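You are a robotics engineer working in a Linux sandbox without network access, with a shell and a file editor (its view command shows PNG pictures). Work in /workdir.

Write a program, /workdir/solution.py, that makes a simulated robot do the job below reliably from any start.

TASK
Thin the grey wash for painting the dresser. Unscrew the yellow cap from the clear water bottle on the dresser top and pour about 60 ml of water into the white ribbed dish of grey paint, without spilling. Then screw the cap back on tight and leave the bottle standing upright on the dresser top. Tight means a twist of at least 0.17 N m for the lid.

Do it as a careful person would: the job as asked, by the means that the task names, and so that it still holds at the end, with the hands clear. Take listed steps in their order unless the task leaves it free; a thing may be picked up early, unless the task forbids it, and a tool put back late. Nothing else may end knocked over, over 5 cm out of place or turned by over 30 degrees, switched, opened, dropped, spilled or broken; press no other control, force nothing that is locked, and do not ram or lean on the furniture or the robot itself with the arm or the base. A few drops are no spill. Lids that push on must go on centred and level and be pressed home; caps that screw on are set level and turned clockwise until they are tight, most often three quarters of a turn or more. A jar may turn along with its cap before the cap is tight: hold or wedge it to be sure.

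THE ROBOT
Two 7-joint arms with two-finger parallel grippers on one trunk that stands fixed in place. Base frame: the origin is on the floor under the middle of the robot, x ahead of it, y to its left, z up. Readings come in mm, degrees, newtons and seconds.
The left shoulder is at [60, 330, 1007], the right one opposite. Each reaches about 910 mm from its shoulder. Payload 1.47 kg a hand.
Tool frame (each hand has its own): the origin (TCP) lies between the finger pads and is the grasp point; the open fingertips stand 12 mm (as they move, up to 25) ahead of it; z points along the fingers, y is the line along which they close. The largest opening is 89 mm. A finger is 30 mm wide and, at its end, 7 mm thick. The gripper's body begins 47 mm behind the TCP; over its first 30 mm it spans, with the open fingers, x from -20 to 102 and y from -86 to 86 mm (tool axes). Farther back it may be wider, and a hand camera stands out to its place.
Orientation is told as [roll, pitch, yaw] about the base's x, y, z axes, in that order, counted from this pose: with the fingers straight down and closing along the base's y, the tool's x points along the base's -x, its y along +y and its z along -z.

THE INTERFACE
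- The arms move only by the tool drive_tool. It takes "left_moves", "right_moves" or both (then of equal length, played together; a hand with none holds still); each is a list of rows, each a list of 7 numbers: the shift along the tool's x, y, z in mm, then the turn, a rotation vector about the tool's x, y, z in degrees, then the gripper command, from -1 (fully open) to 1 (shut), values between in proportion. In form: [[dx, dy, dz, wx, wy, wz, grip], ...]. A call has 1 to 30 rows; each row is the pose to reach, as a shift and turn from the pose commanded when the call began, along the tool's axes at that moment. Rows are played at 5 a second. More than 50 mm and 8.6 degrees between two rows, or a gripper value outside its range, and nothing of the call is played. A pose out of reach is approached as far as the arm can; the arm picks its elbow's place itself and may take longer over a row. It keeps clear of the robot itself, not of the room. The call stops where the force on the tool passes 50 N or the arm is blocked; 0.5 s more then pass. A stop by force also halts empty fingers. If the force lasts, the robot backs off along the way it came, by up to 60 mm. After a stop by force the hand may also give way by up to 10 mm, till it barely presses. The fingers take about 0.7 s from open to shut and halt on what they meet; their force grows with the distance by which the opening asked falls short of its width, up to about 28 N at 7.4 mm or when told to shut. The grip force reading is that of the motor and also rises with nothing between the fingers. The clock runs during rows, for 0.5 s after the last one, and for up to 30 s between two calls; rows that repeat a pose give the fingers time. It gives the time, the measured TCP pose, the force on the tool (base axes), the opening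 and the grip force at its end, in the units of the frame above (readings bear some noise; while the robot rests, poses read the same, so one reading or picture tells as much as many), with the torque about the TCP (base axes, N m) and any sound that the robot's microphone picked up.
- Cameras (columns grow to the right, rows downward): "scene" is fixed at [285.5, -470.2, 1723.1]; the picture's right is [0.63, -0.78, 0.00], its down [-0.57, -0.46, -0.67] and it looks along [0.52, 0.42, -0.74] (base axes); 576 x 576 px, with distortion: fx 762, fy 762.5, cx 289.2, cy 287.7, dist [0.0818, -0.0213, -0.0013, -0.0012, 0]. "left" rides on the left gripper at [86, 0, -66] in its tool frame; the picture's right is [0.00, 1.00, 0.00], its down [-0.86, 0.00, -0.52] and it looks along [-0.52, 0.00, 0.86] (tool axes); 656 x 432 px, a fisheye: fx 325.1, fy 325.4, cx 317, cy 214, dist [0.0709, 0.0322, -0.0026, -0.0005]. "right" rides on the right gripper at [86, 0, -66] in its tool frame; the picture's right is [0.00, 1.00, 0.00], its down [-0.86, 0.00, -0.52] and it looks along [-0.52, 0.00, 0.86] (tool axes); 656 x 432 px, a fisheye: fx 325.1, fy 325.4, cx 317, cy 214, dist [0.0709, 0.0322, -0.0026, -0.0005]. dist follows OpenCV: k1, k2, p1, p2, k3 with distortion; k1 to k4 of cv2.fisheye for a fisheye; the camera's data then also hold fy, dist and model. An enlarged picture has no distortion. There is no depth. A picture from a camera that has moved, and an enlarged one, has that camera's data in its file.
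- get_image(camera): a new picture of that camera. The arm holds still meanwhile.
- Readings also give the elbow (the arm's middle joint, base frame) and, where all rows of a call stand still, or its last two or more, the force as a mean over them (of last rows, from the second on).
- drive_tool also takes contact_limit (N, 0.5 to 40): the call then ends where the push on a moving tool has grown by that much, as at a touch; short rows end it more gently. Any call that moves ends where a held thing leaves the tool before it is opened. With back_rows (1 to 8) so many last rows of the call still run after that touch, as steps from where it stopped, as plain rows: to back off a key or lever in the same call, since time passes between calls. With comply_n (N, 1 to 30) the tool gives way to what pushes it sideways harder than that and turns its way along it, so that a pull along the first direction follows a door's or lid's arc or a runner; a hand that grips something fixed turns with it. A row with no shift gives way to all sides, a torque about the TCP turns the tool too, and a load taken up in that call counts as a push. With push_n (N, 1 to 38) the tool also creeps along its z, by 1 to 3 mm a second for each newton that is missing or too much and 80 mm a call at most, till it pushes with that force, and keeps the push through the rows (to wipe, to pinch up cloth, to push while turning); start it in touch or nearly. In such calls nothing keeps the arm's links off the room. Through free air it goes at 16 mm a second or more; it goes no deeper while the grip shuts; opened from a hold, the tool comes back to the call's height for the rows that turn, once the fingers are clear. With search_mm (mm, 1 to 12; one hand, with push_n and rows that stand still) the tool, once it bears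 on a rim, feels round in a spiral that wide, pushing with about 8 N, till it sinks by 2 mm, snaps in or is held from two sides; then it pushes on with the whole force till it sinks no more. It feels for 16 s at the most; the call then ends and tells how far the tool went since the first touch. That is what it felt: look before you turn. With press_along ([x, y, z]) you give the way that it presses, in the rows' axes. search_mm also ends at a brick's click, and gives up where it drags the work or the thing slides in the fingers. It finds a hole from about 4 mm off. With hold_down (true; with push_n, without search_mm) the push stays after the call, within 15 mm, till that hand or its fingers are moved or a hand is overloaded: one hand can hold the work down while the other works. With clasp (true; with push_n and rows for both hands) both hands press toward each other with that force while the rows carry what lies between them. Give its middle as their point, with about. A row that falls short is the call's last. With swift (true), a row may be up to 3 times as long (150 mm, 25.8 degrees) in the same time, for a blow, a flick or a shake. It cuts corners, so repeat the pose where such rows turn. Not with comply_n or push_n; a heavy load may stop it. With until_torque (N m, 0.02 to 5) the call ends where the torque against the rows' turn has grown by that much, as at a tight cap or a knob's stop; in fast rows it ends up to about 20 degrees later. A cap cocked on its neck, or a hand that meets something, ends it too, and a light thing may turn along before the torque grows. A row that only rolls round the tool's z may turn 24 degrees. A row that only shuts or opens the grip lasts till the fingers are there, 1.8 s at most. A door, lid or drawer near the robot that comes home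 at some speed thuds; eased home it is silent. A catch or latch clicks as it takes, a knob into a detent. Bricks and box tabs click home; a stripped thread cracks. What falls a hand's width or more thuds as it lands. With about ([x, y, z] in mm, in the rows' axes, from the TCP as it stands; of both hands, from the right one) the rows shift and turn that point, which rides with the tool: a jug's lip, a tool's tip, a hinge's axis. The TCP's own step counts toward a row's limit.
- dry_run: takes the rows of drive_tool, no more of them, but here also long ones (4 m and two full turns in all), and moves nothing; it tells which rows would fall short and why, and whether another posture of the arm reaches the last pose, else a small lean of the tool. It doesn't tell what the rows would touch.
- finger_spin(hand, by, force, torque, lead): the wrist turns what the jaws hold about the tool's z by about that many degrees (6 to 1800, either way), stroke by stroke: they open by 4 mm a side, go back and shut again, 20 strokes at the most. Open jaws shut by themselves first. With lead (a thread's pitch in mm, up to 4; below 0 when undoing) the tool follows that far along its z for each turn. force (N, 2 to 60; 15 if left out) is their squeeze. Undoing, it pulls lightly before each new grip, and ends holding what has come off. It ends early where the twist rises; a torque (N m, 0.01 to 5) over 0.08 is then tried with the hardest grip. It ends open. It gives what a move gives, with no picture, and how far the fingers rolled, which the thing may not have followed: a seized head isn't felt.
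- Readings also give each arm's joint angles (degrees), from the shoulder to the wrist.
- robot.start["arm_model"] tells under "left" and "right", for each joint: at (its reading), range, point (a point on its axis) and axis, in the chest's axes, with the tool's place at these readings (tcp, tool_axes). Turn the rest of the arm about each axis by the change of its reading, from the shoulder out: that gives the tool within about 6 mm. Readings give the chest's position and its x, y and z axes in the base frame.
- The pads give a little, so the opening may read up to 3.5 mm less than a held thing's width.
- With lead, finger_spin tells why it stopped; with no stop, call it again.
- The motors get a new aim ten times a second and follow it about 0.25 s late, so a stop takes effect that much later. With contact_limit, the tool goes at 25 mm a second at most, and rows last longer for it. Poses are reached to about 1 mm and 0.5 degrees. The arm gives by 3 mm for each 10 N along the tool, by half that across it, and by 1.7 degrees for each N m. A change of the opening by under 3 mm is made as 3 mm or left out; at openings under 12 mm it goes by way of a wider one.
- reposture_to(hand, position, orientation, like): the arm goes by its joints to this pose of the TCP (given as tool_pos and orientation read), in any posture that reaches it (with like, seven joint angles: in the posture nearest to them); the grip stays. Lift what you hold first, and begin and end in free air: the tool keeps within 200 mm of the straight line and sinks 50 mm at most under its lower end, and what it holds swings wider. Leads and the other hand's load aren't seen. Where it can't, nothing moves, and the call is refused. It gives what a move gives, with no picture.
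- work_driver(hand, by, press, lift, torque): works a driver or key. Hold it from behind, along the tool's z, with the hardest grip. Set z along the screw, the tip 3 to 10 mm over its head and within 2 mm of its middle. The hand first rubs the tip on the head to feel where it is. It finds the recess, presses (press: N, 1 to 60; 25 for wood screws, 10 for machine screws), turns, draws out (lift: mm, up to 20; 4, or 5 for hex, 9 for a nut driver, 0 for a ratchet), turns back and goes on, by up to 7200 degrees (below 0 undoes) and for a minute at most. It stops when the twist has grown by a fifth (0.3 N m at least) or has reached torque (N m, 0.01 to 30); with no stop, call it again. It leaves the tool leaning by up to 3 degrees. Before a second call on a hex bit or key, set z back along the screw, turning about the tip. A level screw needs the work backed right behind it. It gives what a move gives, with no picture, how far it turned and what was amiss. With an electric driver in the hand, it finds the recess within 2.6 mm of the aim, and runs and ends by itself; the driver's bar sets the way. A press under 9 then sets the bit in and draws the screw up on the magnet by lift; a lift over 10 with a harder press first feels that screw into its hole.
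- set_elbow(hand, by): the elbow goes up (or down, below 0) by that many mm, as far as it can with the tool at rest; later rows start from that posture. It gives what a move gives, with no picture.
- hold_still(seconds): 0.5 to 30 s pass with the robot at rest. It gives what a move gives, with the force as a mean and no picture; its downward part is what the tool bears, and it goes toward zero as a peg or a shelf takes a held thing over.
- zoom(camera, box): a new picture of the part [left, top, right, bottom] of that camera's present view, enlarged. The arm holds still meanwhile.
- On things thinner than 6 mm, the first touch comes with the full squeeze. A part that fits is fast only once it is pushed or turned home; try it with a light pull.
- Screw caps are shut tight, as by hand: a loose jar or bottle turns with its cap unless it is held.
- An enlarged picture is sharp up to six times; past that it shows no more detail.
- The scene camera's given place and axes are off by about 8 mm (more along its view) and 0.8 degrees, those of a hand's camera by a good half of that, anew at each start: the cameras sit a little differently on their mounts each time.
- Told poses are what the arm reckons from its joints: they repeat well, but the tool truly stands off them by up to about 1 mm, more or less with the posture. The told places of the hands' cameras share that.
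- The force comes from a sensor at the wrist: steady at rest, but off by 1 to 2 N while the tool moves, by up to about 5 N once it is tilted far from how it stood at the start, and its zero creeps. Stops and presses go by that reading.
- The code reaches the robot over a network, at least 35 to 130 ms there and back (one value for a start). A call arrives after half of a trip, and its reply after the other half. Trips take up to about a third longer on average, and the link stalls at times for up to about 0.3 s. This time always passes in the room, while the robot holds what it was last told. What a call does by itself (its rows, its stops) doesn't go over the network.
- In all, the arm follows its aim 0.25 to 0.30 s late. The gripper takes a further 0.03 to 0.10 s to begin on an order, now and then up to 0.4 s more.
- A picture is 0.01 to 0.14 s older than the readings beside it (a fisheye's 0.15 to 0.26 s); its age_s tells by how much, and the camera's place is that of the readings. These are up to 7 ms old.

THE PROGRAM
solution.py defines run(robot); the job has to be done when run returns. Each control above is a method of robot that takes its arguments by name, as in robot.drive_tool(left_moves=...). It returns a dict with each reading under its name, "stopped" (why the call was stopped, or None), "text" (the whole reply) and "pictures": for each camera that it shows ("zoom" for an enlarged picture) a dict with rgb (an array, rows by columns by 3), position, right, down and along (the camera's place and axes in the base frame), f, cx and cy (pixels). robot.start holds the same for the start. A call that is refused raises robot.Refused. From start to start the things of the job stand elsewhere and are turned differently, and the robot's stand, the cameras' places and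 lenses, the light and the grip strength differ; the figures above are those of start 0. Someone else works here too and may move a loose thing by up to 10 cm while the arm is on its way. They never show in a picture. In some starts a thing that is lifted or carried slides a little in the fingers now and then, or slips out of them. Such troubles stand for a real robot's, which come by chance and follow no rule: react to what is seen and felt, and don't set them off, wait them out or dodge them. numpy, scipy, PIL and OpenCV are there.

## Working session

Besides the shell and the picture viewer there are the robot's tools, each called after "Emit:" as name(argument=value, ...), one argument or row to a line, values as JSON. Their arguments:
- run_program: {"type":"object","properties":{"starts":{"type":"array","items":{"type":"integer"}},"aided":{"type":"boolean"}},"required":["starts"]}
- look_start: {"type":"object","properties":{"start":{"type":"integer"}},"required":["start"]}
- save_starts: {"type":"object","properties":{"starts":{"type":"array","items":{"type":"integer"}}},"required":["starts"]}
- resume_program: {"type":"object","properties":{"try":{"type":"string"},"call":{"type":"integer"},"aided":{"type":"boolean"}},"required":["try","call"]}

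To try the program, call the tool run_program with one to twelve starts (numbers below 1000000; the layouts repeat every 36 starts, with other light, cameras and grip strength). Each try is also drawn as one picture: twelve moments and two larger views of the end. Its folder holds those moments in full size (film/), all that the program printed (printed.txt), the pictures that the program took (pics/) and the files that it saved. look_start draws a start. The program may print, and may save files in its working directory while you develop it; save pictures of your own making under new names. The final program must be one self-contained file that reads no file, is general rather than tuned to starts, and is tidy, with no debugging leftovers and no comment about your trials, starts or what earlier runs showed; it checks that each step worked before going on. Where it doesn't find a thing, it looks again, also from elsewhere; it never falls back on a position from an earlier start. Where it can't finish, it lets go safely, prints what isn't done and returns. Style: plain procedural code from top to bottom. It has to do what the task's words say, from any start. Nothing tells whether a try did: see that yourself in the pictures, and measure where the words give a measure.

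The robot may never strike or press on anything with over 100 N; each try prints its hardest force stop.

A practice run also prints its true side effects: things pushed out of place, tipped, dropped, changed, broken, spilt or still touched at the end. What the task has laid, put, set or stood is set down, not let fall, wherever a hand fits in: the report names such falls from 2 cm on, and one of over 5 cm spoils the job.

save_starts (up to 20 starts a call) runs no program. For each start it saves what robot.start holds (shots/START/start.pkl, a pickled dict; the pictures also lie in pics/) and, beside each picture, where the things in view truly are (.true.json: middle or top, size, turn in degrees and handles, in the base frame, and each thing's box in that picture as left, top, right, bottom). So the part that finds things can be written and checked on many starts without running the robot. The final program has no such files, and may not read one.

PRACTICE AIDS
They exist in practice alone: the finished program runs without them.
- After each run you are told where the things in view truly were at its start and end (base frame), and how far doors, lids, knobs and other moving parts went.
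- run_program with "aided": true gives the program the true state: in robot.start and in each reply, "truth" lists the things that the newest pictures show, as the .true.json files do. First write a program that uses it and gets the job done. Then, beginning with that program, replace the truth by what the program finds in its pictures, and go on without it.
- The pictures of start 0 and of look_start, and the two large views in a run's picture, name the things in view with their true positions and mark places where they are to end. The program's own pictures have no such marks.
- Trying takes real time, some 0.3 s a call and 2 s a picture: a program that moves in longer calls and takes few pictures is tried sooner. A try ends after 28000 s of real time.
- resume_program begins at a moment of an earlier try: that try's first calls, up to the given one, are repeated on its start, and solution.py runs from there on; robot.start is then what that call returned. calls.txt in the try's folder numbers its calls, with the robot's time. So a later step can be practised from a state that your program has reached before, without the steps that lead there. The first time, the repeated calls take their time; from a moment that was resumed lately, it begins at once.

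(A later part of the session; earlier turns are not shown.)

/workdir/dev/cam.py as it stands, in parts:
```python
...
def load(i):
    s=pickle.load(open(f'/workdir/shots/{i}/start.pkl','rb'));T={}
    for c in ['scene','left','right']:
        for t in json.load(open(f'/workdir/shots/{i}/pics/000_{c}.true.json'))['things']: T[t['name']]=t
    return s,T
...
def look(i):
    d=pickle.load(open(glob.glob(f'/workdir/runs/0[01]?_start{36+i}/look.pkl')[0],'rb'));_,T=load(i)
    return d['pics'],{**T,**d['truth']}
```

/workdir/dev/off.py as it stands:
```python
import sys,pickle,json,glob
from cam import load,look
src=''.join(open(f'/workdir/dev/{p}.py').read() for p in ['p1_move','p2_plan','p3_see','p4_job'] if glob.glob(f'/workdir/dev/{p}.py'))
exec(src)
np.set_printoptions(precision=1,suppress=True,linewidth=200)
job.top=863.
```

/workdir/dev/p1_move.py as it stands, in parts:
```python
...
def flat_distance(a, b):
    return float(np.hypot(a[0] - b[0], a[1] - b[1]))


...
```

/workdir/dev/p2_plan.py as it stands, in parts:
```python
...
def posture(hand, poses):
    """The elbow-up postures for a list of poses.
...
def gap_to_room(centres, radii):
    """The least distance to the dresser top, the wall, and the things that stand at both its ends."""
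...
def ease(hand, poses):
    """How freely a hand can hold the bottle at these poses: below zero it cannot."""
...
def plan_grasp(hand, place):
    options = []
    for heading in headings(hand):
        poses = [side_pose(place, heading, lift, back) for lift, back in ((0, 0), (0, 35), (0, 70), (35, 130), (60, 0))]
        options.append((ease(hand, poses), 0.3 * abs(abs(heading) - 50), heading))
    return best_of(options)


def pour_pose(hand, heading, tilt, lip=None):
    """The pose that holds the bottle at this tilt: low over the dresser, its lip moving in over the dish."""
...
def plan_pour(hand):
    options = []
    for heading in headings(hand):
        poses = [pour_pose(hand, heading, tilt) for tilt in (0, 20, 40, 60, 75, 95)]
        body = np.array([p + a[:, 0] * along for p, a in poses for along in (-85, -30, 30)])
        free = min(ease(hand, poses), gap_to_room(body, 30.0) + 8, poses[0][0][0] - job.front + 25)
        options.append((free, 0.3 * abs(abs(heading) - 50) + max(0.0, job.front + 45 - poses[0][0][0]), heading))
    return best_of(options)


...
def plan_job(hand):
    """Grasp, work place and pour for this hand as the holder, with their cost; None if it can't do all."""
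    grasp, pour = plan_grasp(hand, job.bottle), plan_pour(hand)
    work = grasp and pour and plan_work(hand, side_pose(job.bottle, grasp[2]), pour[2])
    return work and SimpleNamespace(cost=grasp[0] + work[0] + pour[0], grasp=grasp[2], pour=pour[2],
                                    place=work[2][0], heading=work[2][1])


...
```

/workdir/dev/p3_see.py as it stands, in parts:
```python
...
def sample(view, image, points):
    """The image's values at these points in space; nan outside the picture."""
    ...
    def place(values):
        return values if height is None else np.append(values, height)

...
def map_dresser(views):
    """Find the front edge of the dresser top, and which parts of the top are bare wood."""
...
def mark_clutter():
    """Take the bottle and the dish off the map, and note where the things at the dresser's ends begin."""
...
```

View /workdir/pics/v.png

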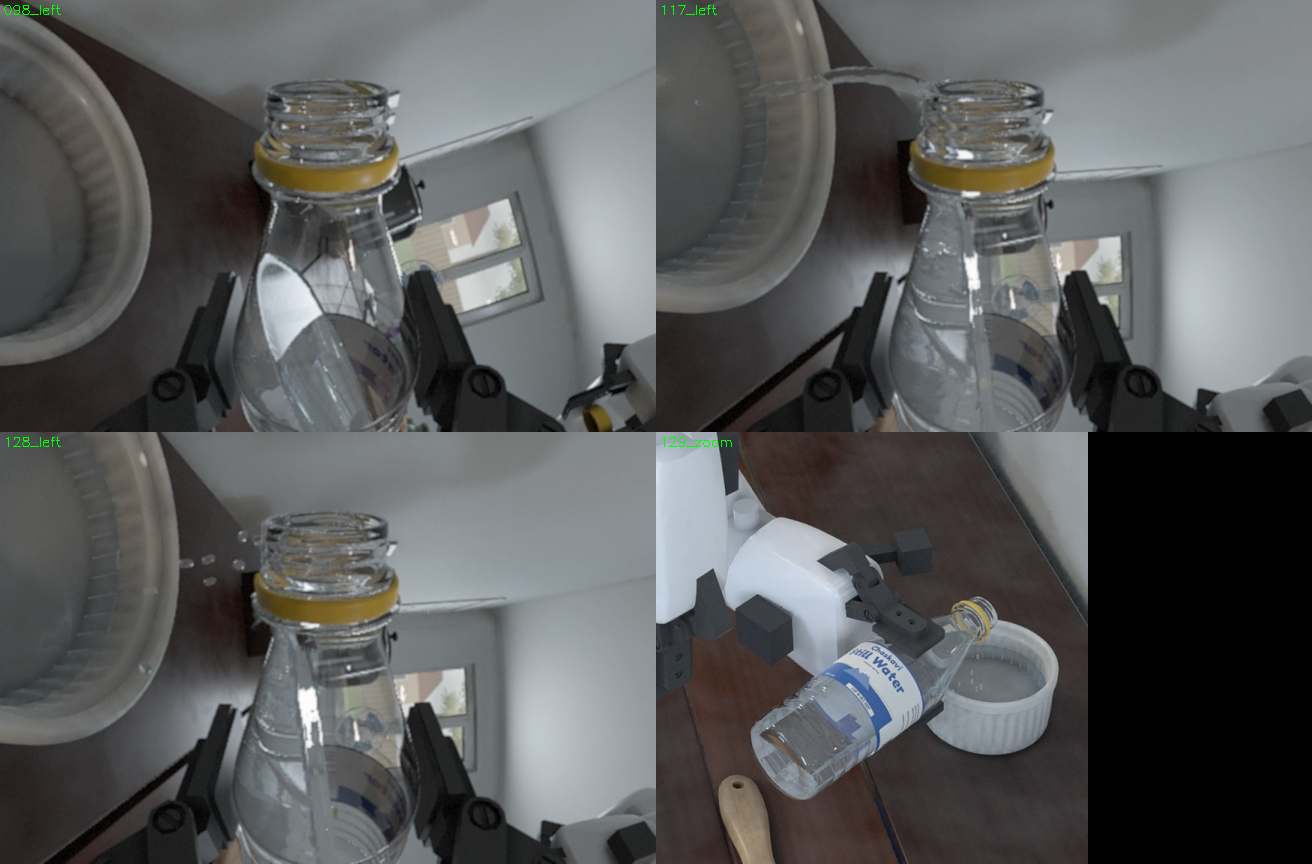

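```bash
cd /workdir/dev; head -c 2500 ../runs/007_start34/printed.txt; echo; tail -c 1500 ../runs/006_start34/printed.txt; cat > t3.py <<'E'
exec(open('off.py').read())
job.shoulder={'left':np.array([60,330,1007.]),'right':np.array([60,-330,1007.])}
for i in (4,35,5,12):
    P,T=look(i);T=load(i)[1]
    map_dresser([P['left'],P['right']])
    job.bottle,job.dish=np.array(T['water bottle']['centre'][:2]),np.array(T['paint dish']['centre'][:2]);mark_clutter()
    print(i,job.front,job.bottle,job.dish)
    for hand in HANDS:
        print(hand,plan_grasp(hand,job.bottle),plan_pour(hand))
        for heading in [-SIDE[hand]*a for a in (-10,0,10,20,30,45,60,80)]:
            poses = [pour_pose(hand, heading, tilt) for tilt in (0, 20, 40, 60, 75, 95)]
            arm=posture(hand,poses)
            print('  ',heading,round(ease(hand,poses)),round(poses[0][0][0]-job.front),arm.joints[0].astype(int),arm.joints[-1].astype(int),round(gap_to_room(arm.centres,arm.radii)))
E
python t3.py
```

```text
[[-3.29 -3.4  -3.15 -3.28 -3.06 -2.95]
 [-3.18 -2.98 -3.23 -3.46 -3.27 -3.13]]
down l t 223.5 p [521.   40.4 996.2] err [0. 0. 0.] [0. 0. 0.] F [-0.3, 0.0, -0.6] T [-0.06, 0.05, 0.0] w 58.8 26.7 q [  16    2    0  143  130   65 -154] stopped in row 3 (left hand): the force on the tool changed by as much as was asked; the commanded pose now lies on the row's line, as far along as the tool got
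0 998.7 -3.05 -0.74 -0.07 W 2.31 2.98 1.3000000000000114 68.4 
1 998.6 -3.32 -0.78 -0.12 W 2.54 3.2 1.299999999999983 68.4 
2 998.9 -2.95 -0.59 -0.09 W 2.36 2.86 1.299999999999983 67.6 
3 998.3 -3.4 -0.85 -0.01 W 2.55 3.39 1.3000000000000114 68.4 
4 998.7 -2.87 -0.71 -0.23 W 2.16 2.64 1.3000000000000114 67.6 
5 998.5 -2.9 -0.44 0.22 W 2.46 3.12 1.2999999999999545 67.6 
6 998.8 -3.16 -0.7 -0.26 W 2.46 2.9 1.3999999999999773 67.6 
7 998.5 -3.27 0.38 0.36 W 3.65 3.63 1.3000000000000114 68.1 
over r t 277.9 p [ 519.6   40.4 1102. ] err [ 0.1 -0.2  1. ] [-0.1 -0.1 -0. ] F [0.7, 0.1, 0.3] T [0.0, 0.1, -0.01] w 31.2 28.0 q [   4   41   68   57  -38  102 -154] 
touch r t 280.2 p [ 519.2   40.4 1090.6] err [0. 0. 0.] [0. 0. 0.] F [0.8, 0.1, 0.7] T [-0.04, 0.12, 0.01] w 31.2 27.6 q [   2   40   69   60  -37  100 -153] stopped in row 8 (right hand): the force on the tool changed by as much as was asked; the commanded pose now lies on the row's line, as far along as the tool got
0 r t 282.4 p [ 520.7   40.2 1090.4] err [0. 0. 0.] [0. 0. 0.] F [2.6, -0.5, 4.2] T [-0.07, 0.05, 0.03] w 31.2 27.9 q [   3   38   64   61  -34   98 -128] 
    [-0.1, -0.16, -0.04] right joints allow a turn about the tool's z of: [320.0, -50.0]
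1 r t 284.6 p [ 520.8   39.7 1090.4] err [0. 0. 0.] [0. 0. 0.] F [2.7, -0.3, 4.2] T [-0.12, 0.03, 0.03] w 31.2 27.4 q [   5   36   58   61  -30   97 -103] 
    [-0.09, -0.15, -0.05] right joints allow a turn about the tool's z of: [290.0, -80.0]
2 r t 286.7 p [ 519.2   40.5 1084.8] err [0. 0. 0.] [0. 0. 0.] F [0.3, 0.2, 0.1] T [-0.02, 0.05, -0.01] w 31.2 27.3 q [  6  34  54  63 -26  95 -77] 
    [-0.05, -0.02, -0.02] right joints allow a turn about the tool's z of: [260.0, -110.0]
3 r t 288.9 p [ 520.1   40.8 1076.3] err [0. 0. 0.] [0. 0. 0.] F [1.7, 0.0, 4.6] T [-0.07, 0.19, 0.0] w 31.2 27.9 q [  8  31  49  66 -23  92 -51] 
    [0.0, -0.13, 0.0] right joints allow a turn about the tool's z of: [240.0, -130.0]
4 r t 291.8 p [ 521.9   40.8 1076.3] err [0. 0. 0.] [0. 0. 0.] F [7.7, 3.1, 3.8] T [0.07, -0.1, 0.14] w 31.2 27.9 q [ 10  30  44  66 -20  90 -26] 
    [0.22, 
.1, 0.0, -2.6] T [-0.01, -0.07, -0.04] w 60.3 27.8 q [ 10  33  10 104 128  56 -67] 
flow t 214.4 225.2 Fz [-2.53, -2.46, -2.43, -2.39, -2.38, -2.38, -2.37, -2.38] mean [ 0.11 -0.03 -2.42] other [0.33, 0.32, 0.33, 0.34, 0.36, 0.33, 0.32, 0.33]
70 t 229.4 234.5 Fz [-2.52, -2.52, -2.49] mean [-0.16 -0.02 -2.51] other [0.34, 0.33, 0.32]
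[{'name': 'water bottle', 'centre': [665.0, -33.0, 955.0], 'size': [64.0, 64.0, 203.0], 'yaw': -58.0, 'tilt': 70, 'foot_top_z': [887.0, 1023.0]}, {'name': 'paint dish', 'centre': [761.0, 22.0, 888.0], 'size': [100.0, 98.0, 50.0], 'yaw': 44.0, 'tilt': 0, 'foot_top_z': [863.0, 913.0]}, {'name': 'lid', 'centre': [479.0, -160.0, 1128.0], 'size': [32.0, 32.0, 13.0], 'yaw': -146.0, 'tilt': 1, 'foot_top_z': [1121.0, 1135.0]}, {'name': 'paint brush', 'centre': [560.0, -130.0, 871.0], 'size': [220.0, 51.0, 17.0], 'yaw': -90.0, 'tilt': 0, 'foot_top_z': [863.0, 880.0], 'handles': [[560.0, -66.0, 871.0]]}, {'name': 'long drawer', 'centre': [592.0, 50.0, 692.0], 'handles': [[407.0, 397.0, 720.0], [407.0, -296.0, 720.0]], 'moves': 'slides', 'axis': [-1.0, 0.0, 0.0], 'now': 0.0, 'shut_open': [0.0, 300.0]}, {'name': 'keepsake box lid', 'centre': [764.0, -362.0, 945.0], 'handles': [[706.0, -362.0, 944.0]], 'moves': 'turns', 'axis': [0.0, 1.0, 0.0], 'pivot': [816.0, -362.0, 938.0], 'now': -0.0, 'shut_open': [0.0, 100.0]}, {'name': 'keepsake box', 'centre': [765.0, -362.0, 900.0], 'size': [150.0, 100.0, 75.0], 'yaw': -90.0, 'tilt': 0, 'foot_top_z': [863.0, 938.0]}]
4 508.0 [554. 110.] [582. -20.]
left (3.0, 18.99944111935062, -60) None
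   10 -99 97 [  58   40    0   86 -103   72  129] [  56   38    0   95 -106   73 -129] 22
   0 -99 74 [  57   33    0   98 -112   66  136] [  55   31    0  105 -116   67 -122] 22
   -10 -99 51 [  56   26    0  108 -123   60  143] [  53   25    0  114 -128   62 -115] 22
   -20 -99 28 [  54   20    0  116 -136   55  152] [  51   20    0  121 -142   58 -107] 23
   -30 -99 7 [  51   14    0  123 -151   52  161] [  48   16    0  126 -157   55  -98] 26
   -45 -99 -21 [  46    7    0  132 -177   50  178] [ 42  11   0 133 176  55 -82] 30
   -60 8 -42 [  38    3    0  139  153   55 -164] [ 33   9   0 137 149  60 -68] 31
   -80 8 -58 [  23    4    0  139  118   70 -148] [ 20  12   0 134 116  73 -55] 26
right (34.004716842314906, 12.832547192947516, 60) None
   -10 -99 97 [  55   34    0   95 -106   71  133] [  54   32    0  103 -109   72 -125] 22
   0 -99 74 [  55   27    0  106 -115   65  140] [  53   26    0  113 -119   67 -119] 22
   10 -99 51 [  53   21    0  115 -127   60  147] [  51   21    0  121 -132   62 -111] 22
   20 -99 28 [  51   15    0  123 -140   56  155] [  48   16    0  127 -146   58 -103] 23
   30 -99 7 [  48    9    0  130 -156   52  165] [  44   12    0  133 -162   56  -94] 26
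   45 -4 -21 [  42    3    0  138  177   51 -178] [ 37   7   0 139 171  57 -80] 30
   60 8 -42 [  33    0    0  144  148   57 -161] [ 28   6   0 141 144  63 -66] 31
   80 8 -58 [  17    1    0  143  113   74 -147] [ 14  11   0 136 111  77 -55] 26
35 460.0 [ 817. -118.] [512. -83.]
left (19.88327473778355, 14.686120877036075, -50) None
   10 -99 75 [ 67  45   0  79 -97  79 125] [  66   42    0   89  -98   79 -132] 22
   0 -99 52 [  67   37    0   92 -104   72  131] [  66   34    0  100 -107   73 -126] 22
   -10 -99 29 [  66   29    0  103 -114   66  138] [  64   28    0  110 -117   67 -120] 27
   -20 -99 6 [  65   22    0  113 -125   61  145] [  62   22    0  118 -130   62 -113] 33
   -30 -99 -15 [  63   16    0  121 -138   56  153] [  60   17    0  125 -143   58 -105] 35
   -45 -99 -43 [  59    9    0  131 -161   51  168] [  54   11    0  133 -168   55  -91] 40
   -60 0 -64 [  52    2    0  139  170   52 -174] [ 47   8   0 138 165  57 -76] 44
   -80 8 -80 [  39    0    0  144  133   63 -154] [ 34   8   0 139 129  68 -61] 40
right (4.5, 18.41147217860012, 35) None
   -10 -99 75 [  59   20    0  118 -105   76  140] [  57   19    0  124 -108   77 -118] 22
   0 -99 52 [  58   13    0  127 -115   70  145] [  56   13    0  133 -118   72 -113] 22
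   10 -99 29 [  57    6    0  135 -126   65  150] [  54    7    0  140 -131   67 -108] 27
   20 -99 6 [  54    0    0  143 -139   60  157] [  50    2    0  147 -145   63 -101] 33
   30 -99 -15 [  50   -5    0  149 -154   56  165] [  45   -2    0  152 -161   61  -93] 35
   45 -4 -43 [  42  -13    0  157  177   53 -178] [ 36  -7   0 157 169  60 -79] 40
   60 8 -64 [  30  -18    0  162  145   59 -160] [ 23  -8   0 159 139  67 -66] 44
   80 8 -80 [   8  -13    0  159  105   79 -147] [  5  -1   0 152 103  82 -57] 40
5 460.0 [689. -61.] [548. -13.]
left (1.5, 18.956879837334476, -55) (np.float64(164.76719602640253), 1.9165296513870658, -55)
   10 -99 111 [  60   36    0   93 -102   75  131] [  59   34    0  101 -104   76 -127] 22
   0 -99 88 [  60   29    0  104 -111   69  137] [  58   27    0  111 -114   70 -121] 22
   -10 -99 65 [  59   22    0  114 -121   63  144] [  57   22    0  120 -126   65 -114] 22
   -20 -99 42 [  57   16    0  122 -134   58  152] [  54   16    0  127 -139   61 -107] 22
   -30 -99 21 [  55   10    0  129 -148   54  160] [  51   12    0  133 -154   58  -98] 22
   -45 -99 -7 [  49    3    0  138 -174   52  176] [ 44   7   0 139 179  56 -84] 24
   -60 7 -28 [  41   -1    0  145  157   55 -166] [ 35   4   0 143 152  61 -70] 24
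   -80 8 -44 [  25   -1    0  146  119   70 -150] [ 21   7   0 140 117  74 -57] 22
right (0.0, 20.63171272251543, 50) (np.float64(156.86461754307447), np.float64(3.2336260652750752), 55)
   -10 -99 111 [  59   32    0   99 -104   74  134] [  58   30    0  107 -106   75 -124] 22
   0 -99 88 [  59   25    0  110 -113   68  140] [  57   24    0  116 -116   70 -119] 22
   10 -99 65 [  57   19    0  119 -124   63  146] [  55   18    0  124 -128   65 -112] 22
   20 -99 42 [  55   12    0  127 -136   58  153] [  52   13    0  131 -142   61 -105] 22
   30 -99 21 [  53    7    0  134 -151   54  162] [  48    9    0  137 -157   58  -97] 22
   45 -99 -7 [  46    0    0  142 -177   52  178] [ 41   4   0 143 176  57 -82] 24
   60 8 -28 [  37   -4    0  148  153   56 -164] [ 32   2   0 146 148  63 -69] 24
   80 8 -44 [  20   -3    0  148  116   73 -149] [ 17   6   0 142 113  76 -57] 22
12 456.0 [734.  -7.] [534. 150.]
left (3.0, 27.445873687125825, -60) (np.float64(140.078950539527), 5.1955596899117324, -45)
   10 -99 101 [  51   13    0  127 -112   72  144] [  49   13    0  133 -116   73 -114] 22
   0 -99 78 [  50    7    0  135 -123   67  149] [  47    7    0  140 -127   69 -109] 22
   -10 -99 55 [  48    0    0  143 -135   62  155] [  44    2    0  147 -141   65 -103] 22
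   -20 -99 32 [  44   -5    0  149 -150   57  163] [  39   -2    0  152 -157   61  -95] 22
   -30 -99 11 [  39  -11    0  155 -167   54  172] [  33   -7    0  157 -175   60  -87] 24
   -45 5 -17 [  29  -18    0  161  161   54 -168] [ 21 -10   0 161 153  63 -72] 28
   -60 5 -38 [  13  -20    0  164  128   66 -152] [  7  -8   0 160 123  73 -61] 29
   -80 8 -54 [  -7   -9    0  155   92   88 -146] [ -7   2   0 148  92  88 -55] 25
right (0.0, 21.396375244323195, 50) None
   -10 -99 101 [ 67  64   0  47 -94  78 112] [  66   56    0   64  -96   78 -142] 22
   0 -99 78 [  67   51    0   69 -101   70  122] [  66   47    0   80 -104   71 -134] 22
   10 -99 55 [  67   42    0   84 -111   63  131] [  65   39    0   92 -114   65 -127] 22
   20 -99 32 [  65   34    0   95 -122   57  139] [  63   33    0  101 -126   59 -119] 22
   30 -99 11 [  64   28    0  104 -135   52  148] [  61   28    0  109 -140   54 -110] 24
   45 -99 -17 [  60   20    0  115 -158   47  165] [  57   22    0  118 -164   51  -94] 28
   60 -2 -38 [  55   13    0  124  174   48 -176] [ 51  17   0 124 169  52 -78] 29
   80 8 -54 [  44    9    0  131  137   59 -155] [ 40  16   0 127 134  63 -60] 25
```

```bash
cd /workdir/dev; python - <<'E'
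s=open('p2_plan.py').read()
s=s.replace("""        free = min(ease(hand, poses), gap_to_room(body, 30.0) + 8, poses[0][0][0] - job.front + 25)
        options.append((free, 0.3 * abs(abs(heading) - 50) + max(0.0, job.front + 45 - poses[0][0][0]), heading))
""","""        off_edge = float(np.clip(job.front + 45 - poses[0][0][0], 0, 45))
        options.append((min(ease(hand, poses), gap_to_room(body, 30.0) + 8),
                        0.3 * abs(abs(heading) - 50) + off_edge, heading))
""")
open('p2_plan.py','w').write(s)
E
cat > t2.py <<'E'
exec(open('off.py').read())
import time,os
job.shoulder={'left':np.array([60,330,1007.]),'right':np.array([60,-330,1007.])}
rng=np.random.default_rng(0);bad=0;n=0
f=lambda p:None if not p else f'{p.cost:.0f} g{p.grasp} w{p.place.astype(int).tolist()} {p.heading:.0f} p{p.pour}'
for i in [k for k in range(36) if k not in (18,21,27)]+[18,21,27]:
    P,T=look(i if i not in (18,21,27) else {18:16,21:9,27:26}[i]);T=load(i)[1]
    map_dresser([P['left'],P['right']])
    b0,d0=np.array(T['water bottle']['centre'][:2]),np.array(T['paint dish']['centre'][:2]);job.bottle,job.dish=b0,d0;mark_clutter()
    pl={h:plan_job(h) for h in HANDS}
    print(i,job.front,b0.astype(int),d0.astype(int),f(pl['left']),'|',f(pl['right']))
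    for k in range(6):
        a=rng.uniform(0,6.28);sh=rng.uniform(40,100)*np.array([np.cos(a),np.sin(a)])
        job.bottle,job.dish=(b0+sh,d0) if k%2 else (b0,d0+sh)
        if flat_distance(job.bottle,job.dish)<95 or job.bottle[0]<job.front+40 or job.dish[0]<job.front+55 or job.bottle[0]>job.front+410 or job.dish[0]>job.front+395: continue
        n+=1
        if not any(plan_job(h) for h in HANDS): bad+=1;print('    NONE',job.bottle.astype(int),job.dish.astype(int),[(bool(plan_grasp(h,job.bottle)),bool(plan_pour(h))) for h in HANDS])
print(bad,n)
E
time python t2.py
```

```text
0 504.0 [ 652 -143] [ 829 -141] 150 g-60 w[639, -220] -70 p-50 | 210 g50 w[579, 40] 60 p50
1 504.0 [821 -13] [644  18] 206 g-50 w[579, -120] -70 p-55 | 235 g50 w[579, 120] 70 p55
2 508.0 [593 273] [883 175] 262 g-50 w[583, -40] -60 p-50 | None
3 460.0 [713 -70] [ 703 -217] 173 g-55 w[575, -200] -70 p-60 | 185 g50 w[535, -20] 70 p50
4 508.0 [554 110] [582 -20] 325 g-60 w[563, -180] -70 p-60 | 256 g60 w[554, 110] 60 p60
5 460.0 [689 -61] [548 -13] 271 g-55 w[515, -160] -70 p-65 | 290 g50 w[615, 120] 100 p60
6 456.0 [588 388] [538 151] 328 g-50 w[531, 0] -60 p-50 | 358 g70 w[591, 300] 100 p70
7 404.0 [504 386] [722  16] 231 g-50 w[519, 20] -70 p-50 | 187 g75 w[599, 120] 70 p50
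8 464.0 [583 192] [772 -43] 206 g-50 w[559, -60] -70 p-50 | 147 g70 w[583, 192] 70 p50
9 456.0 [704 145] [ 741 -228] 223 g-50 w[611, -220] -70 p-55 | 207 g55 w[551, 0] 70 p50
10 452.0 [573 229] [540 -40] 331 g-50 w[507, 80] -70 p-65 | 248 g100 w[573, 229] 100 p60
11 460.0 [730 -48] [562  44] 248 g-60 w[535, -120] -70 p-60 | 298 g50 w[535, 200] 70 p65
12 456.0 [734  -7] [534 150] 284 g-60 w[531, 0] -60 p-70 | 300 g50 w[531, 20] 70 p70
13 420.0 [471 223] [ 650 -148] 218 g-65 w[535, -220] -80 p-60 | 173 g80 w[535, -20] 70 p50
14 416.0 [524 146] [744 -69] 195 g-65 w[611, -140] -65 p-50 | 154 g70 w[524, 146] 70 p50
15 508.0 [631 324] [648 134] 245 g-50 w[563, 0] -60 p-45 | 204 g65 w[631, 324] 65 p60
16 460.0 [578 403] [666 166] 200 g-50 w[535, 40] -60 p-50 | None
17 460.0 [614 362] [736  31] 199 g-50 w[595, -60] -60 p-50 | 221 g70 w[615, 120] 70 p50
19 508.0 [740 102] [699 -54] 188 g-50 w[583, -120] -70 p-55 | 181 g45 w[583, 40] 60 p50
20 412.0 [687 123] [585 -72] 206 g-50 w[487, 0] -70 p-65 | 172 g85 w[487, 0] 80 p55
22 464.0 [842  47] [ 809 -186] 222 g-50 w[619, -140] -70 p-55 | 228 g50 w[559, 0] 60 p50
    NONE [842  47] [ 838 -256] [(True, False), (True, False)]
23 500.0 [678  35] [785  72] 163 g-50 w[595, -60] -60 p-50 | 145 g55 w[635, 160] 70 p50
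24 456.0 [505 359] [747 -33] 234 g-50 w[551, -60] -70 p-50 | 183 g75 w[611, 100] 70 p50
25 508.0 [554  47] [ 886 -238] None | 244 g65 w[554, 47] 65 p30
26 460.0 [595 247] [828 -14] 233 g-50 w[555, 0] -70 p-50 | 165 g70 w[595, 247] 70 p50
28 456.0 [633 247] [778  52] 196 g-50 w[571, -20] -60 p-50 | 123 g65 w[633, 247] 65 p50
29 460.0 [565 132] [724 -51] 184 g-60 w[615, -140] -70 p-50 | 129 g70 w[565, 132] 70 p50
30 464.0 [552 166] [ 840 -208] None | 218 g70 w[552, 166] 70 p35
    NONE [552 166] [ 820 -264] [(True, False), (True, False)]
31 416.0 [546 252] [563 108] 219 g-50 w[491, 0] -70 p-50 | 248 g65 w[491, 220] 80 p65
32 456.0 [555 334] [550 196] 308 g-50 w[531, 40] -60 p-65 | 365 g60 w[511, 340] 70 p70
33 512.0 [ 659 -173] [ 788 -275] None | 256 g50 w[587, 40] 60 p50
34 412.0 [598 130] [761  22] 188 g-55 w[547, 20] -60 p-50 | 109 g65 w[598, 130] 65 p50
35 460.0 [ 817 -118] [512 -83] 324 g-50 w[575, -240] -100 p-70 | 309 g35 w[575, 40] 100 p55
18 460.0 [744 348] [767 -74] 260 g-50 w[555, -80] -70 p-50 | None
21 456.0 [696 238] [ 772 -237] 241 g-50 w[631, -220] -70 p-60 | 238 g60 w[571, 20] 60 p50
27 460.0 [667 269] [867 -92] 273 g-50 w[655, -280] -70 p-50 | 223 g65 w[635, 160] 65 p50
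2 180
real	1m9.224s
user	1m9.128s
sys	0m0.224s
```

```bash
cd /workdir/dev; cat >> off.py <<'E'
def pic(path):
    v=json.load(open(path+'.json'));v['rgb']=cv2.imread(path+'.png')[:,:,::-1].copy();return v
def show(ims,name='v',g=0.7):
    W=max(i.shape[1] for i in ims);out=[]
    for i in ims:
        i=np.nan_to_num(i)
        if i.ndim==2:i=np.dstack([i]*3)
        out.append(np.pad((255*np.clip(i/255.,0,1)**g).astype(np.uint8),((0,3),(0,W-i.shape[1]),(0,0))))
    cv2.imwrite(f'/workdir/pics/{name}.png',np.vstack(out)[:,:,::-1])
E
cat ../runs/006_start34/pics/098_left.json; cat > d1.py <<'E'
exec(open('off.py').read())
def rim_fit(view,centre,free=True):
    bright=np.log(cv2.GaussianBlur(view['rgb'].min(2).astype(np.float32),(0,0),0.8)+8)
    eye=np.array(view['position'])
    for span in (14,5,3):
        away=np.arctan2(*(centre-eye)[1::-1])
        ang=away+np.radians(np.arange(-110,111,4));rad=50+np.arange(-span,span+.1,.25)
        pts=centre+rad[None,:,None]*np.stack([np.cos(ang),np.sin(ang),0*ang],-1)[:,None]
        v=sample(view,bright,pts);d=v[:,:-4]-v[:,4:];ok=np.isfinite(d).all(1);d=np.nan_to_num(d)
        k=d.argmax(1);ok&=d.max(1)>.12
        p=pts[np.arange(len(k)),k+2][ok];r=p-eye
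        def res(c):
            q=eye+r*((c[2]-eye[2])/r[:,2:]);return np.r_[np.hypot(*(q-c)[:,:2].T)-50,(c[2]-913)*.03]
        f=least_squares(res,centre,loss='cauchy',f_scale=.4);centre=f.x
    return centre,ok.sum(),np.median(abs(f.fun))
ims=[]
for n in ('098','117','128'):
    v=pic(f'../runs/006_start34/pics/{n}_left');c,k,e=rim_fit(v,np.array([761,22,913.]));print(c,k,e,np.array(v['position'])-c)
    away=np.arctan2(*(c-v['position'])[1::-1]);ang=away+np.radians(np.arange(-90,90,.2));h=np.arange(10,-40,-.2)
    pts=c+44*np.stack([np.cos(ang),np.sin(ang),0*ang],-1)[None]+h[:,None,None]*UP
    ims.append(sample(v,v['rgb'],pts)*2.2-60)
show(ims,g=1)
E
python d1.py
```

```text
{"position": [720.2, 75.9, 993.4], "right": [-0.2994, -0.1706, 0.9387], "down": [-0.9541, 0.0452, -0.2962], "along": [0.0081, -0.9843, -0.1764], "f": 325.1, "cx": 317.0, "cy": 214.0, "fy": 325.4, "dist": [0.0709, 0.0322, -0.0026, -0.0005], "model": "fisheye", "age_s": 0.223}[756.9  20.4 914.2] 43 0.029447659515010827 [-36.7  55.5  79.2]
[757.5  19.5 915.2] 32 0.06506047475408308 [-34.3  57.9  52.3]
[757.5  19.8 915.4] 33 0.07911848799940913 [-34.3  57.6  52.2]
```

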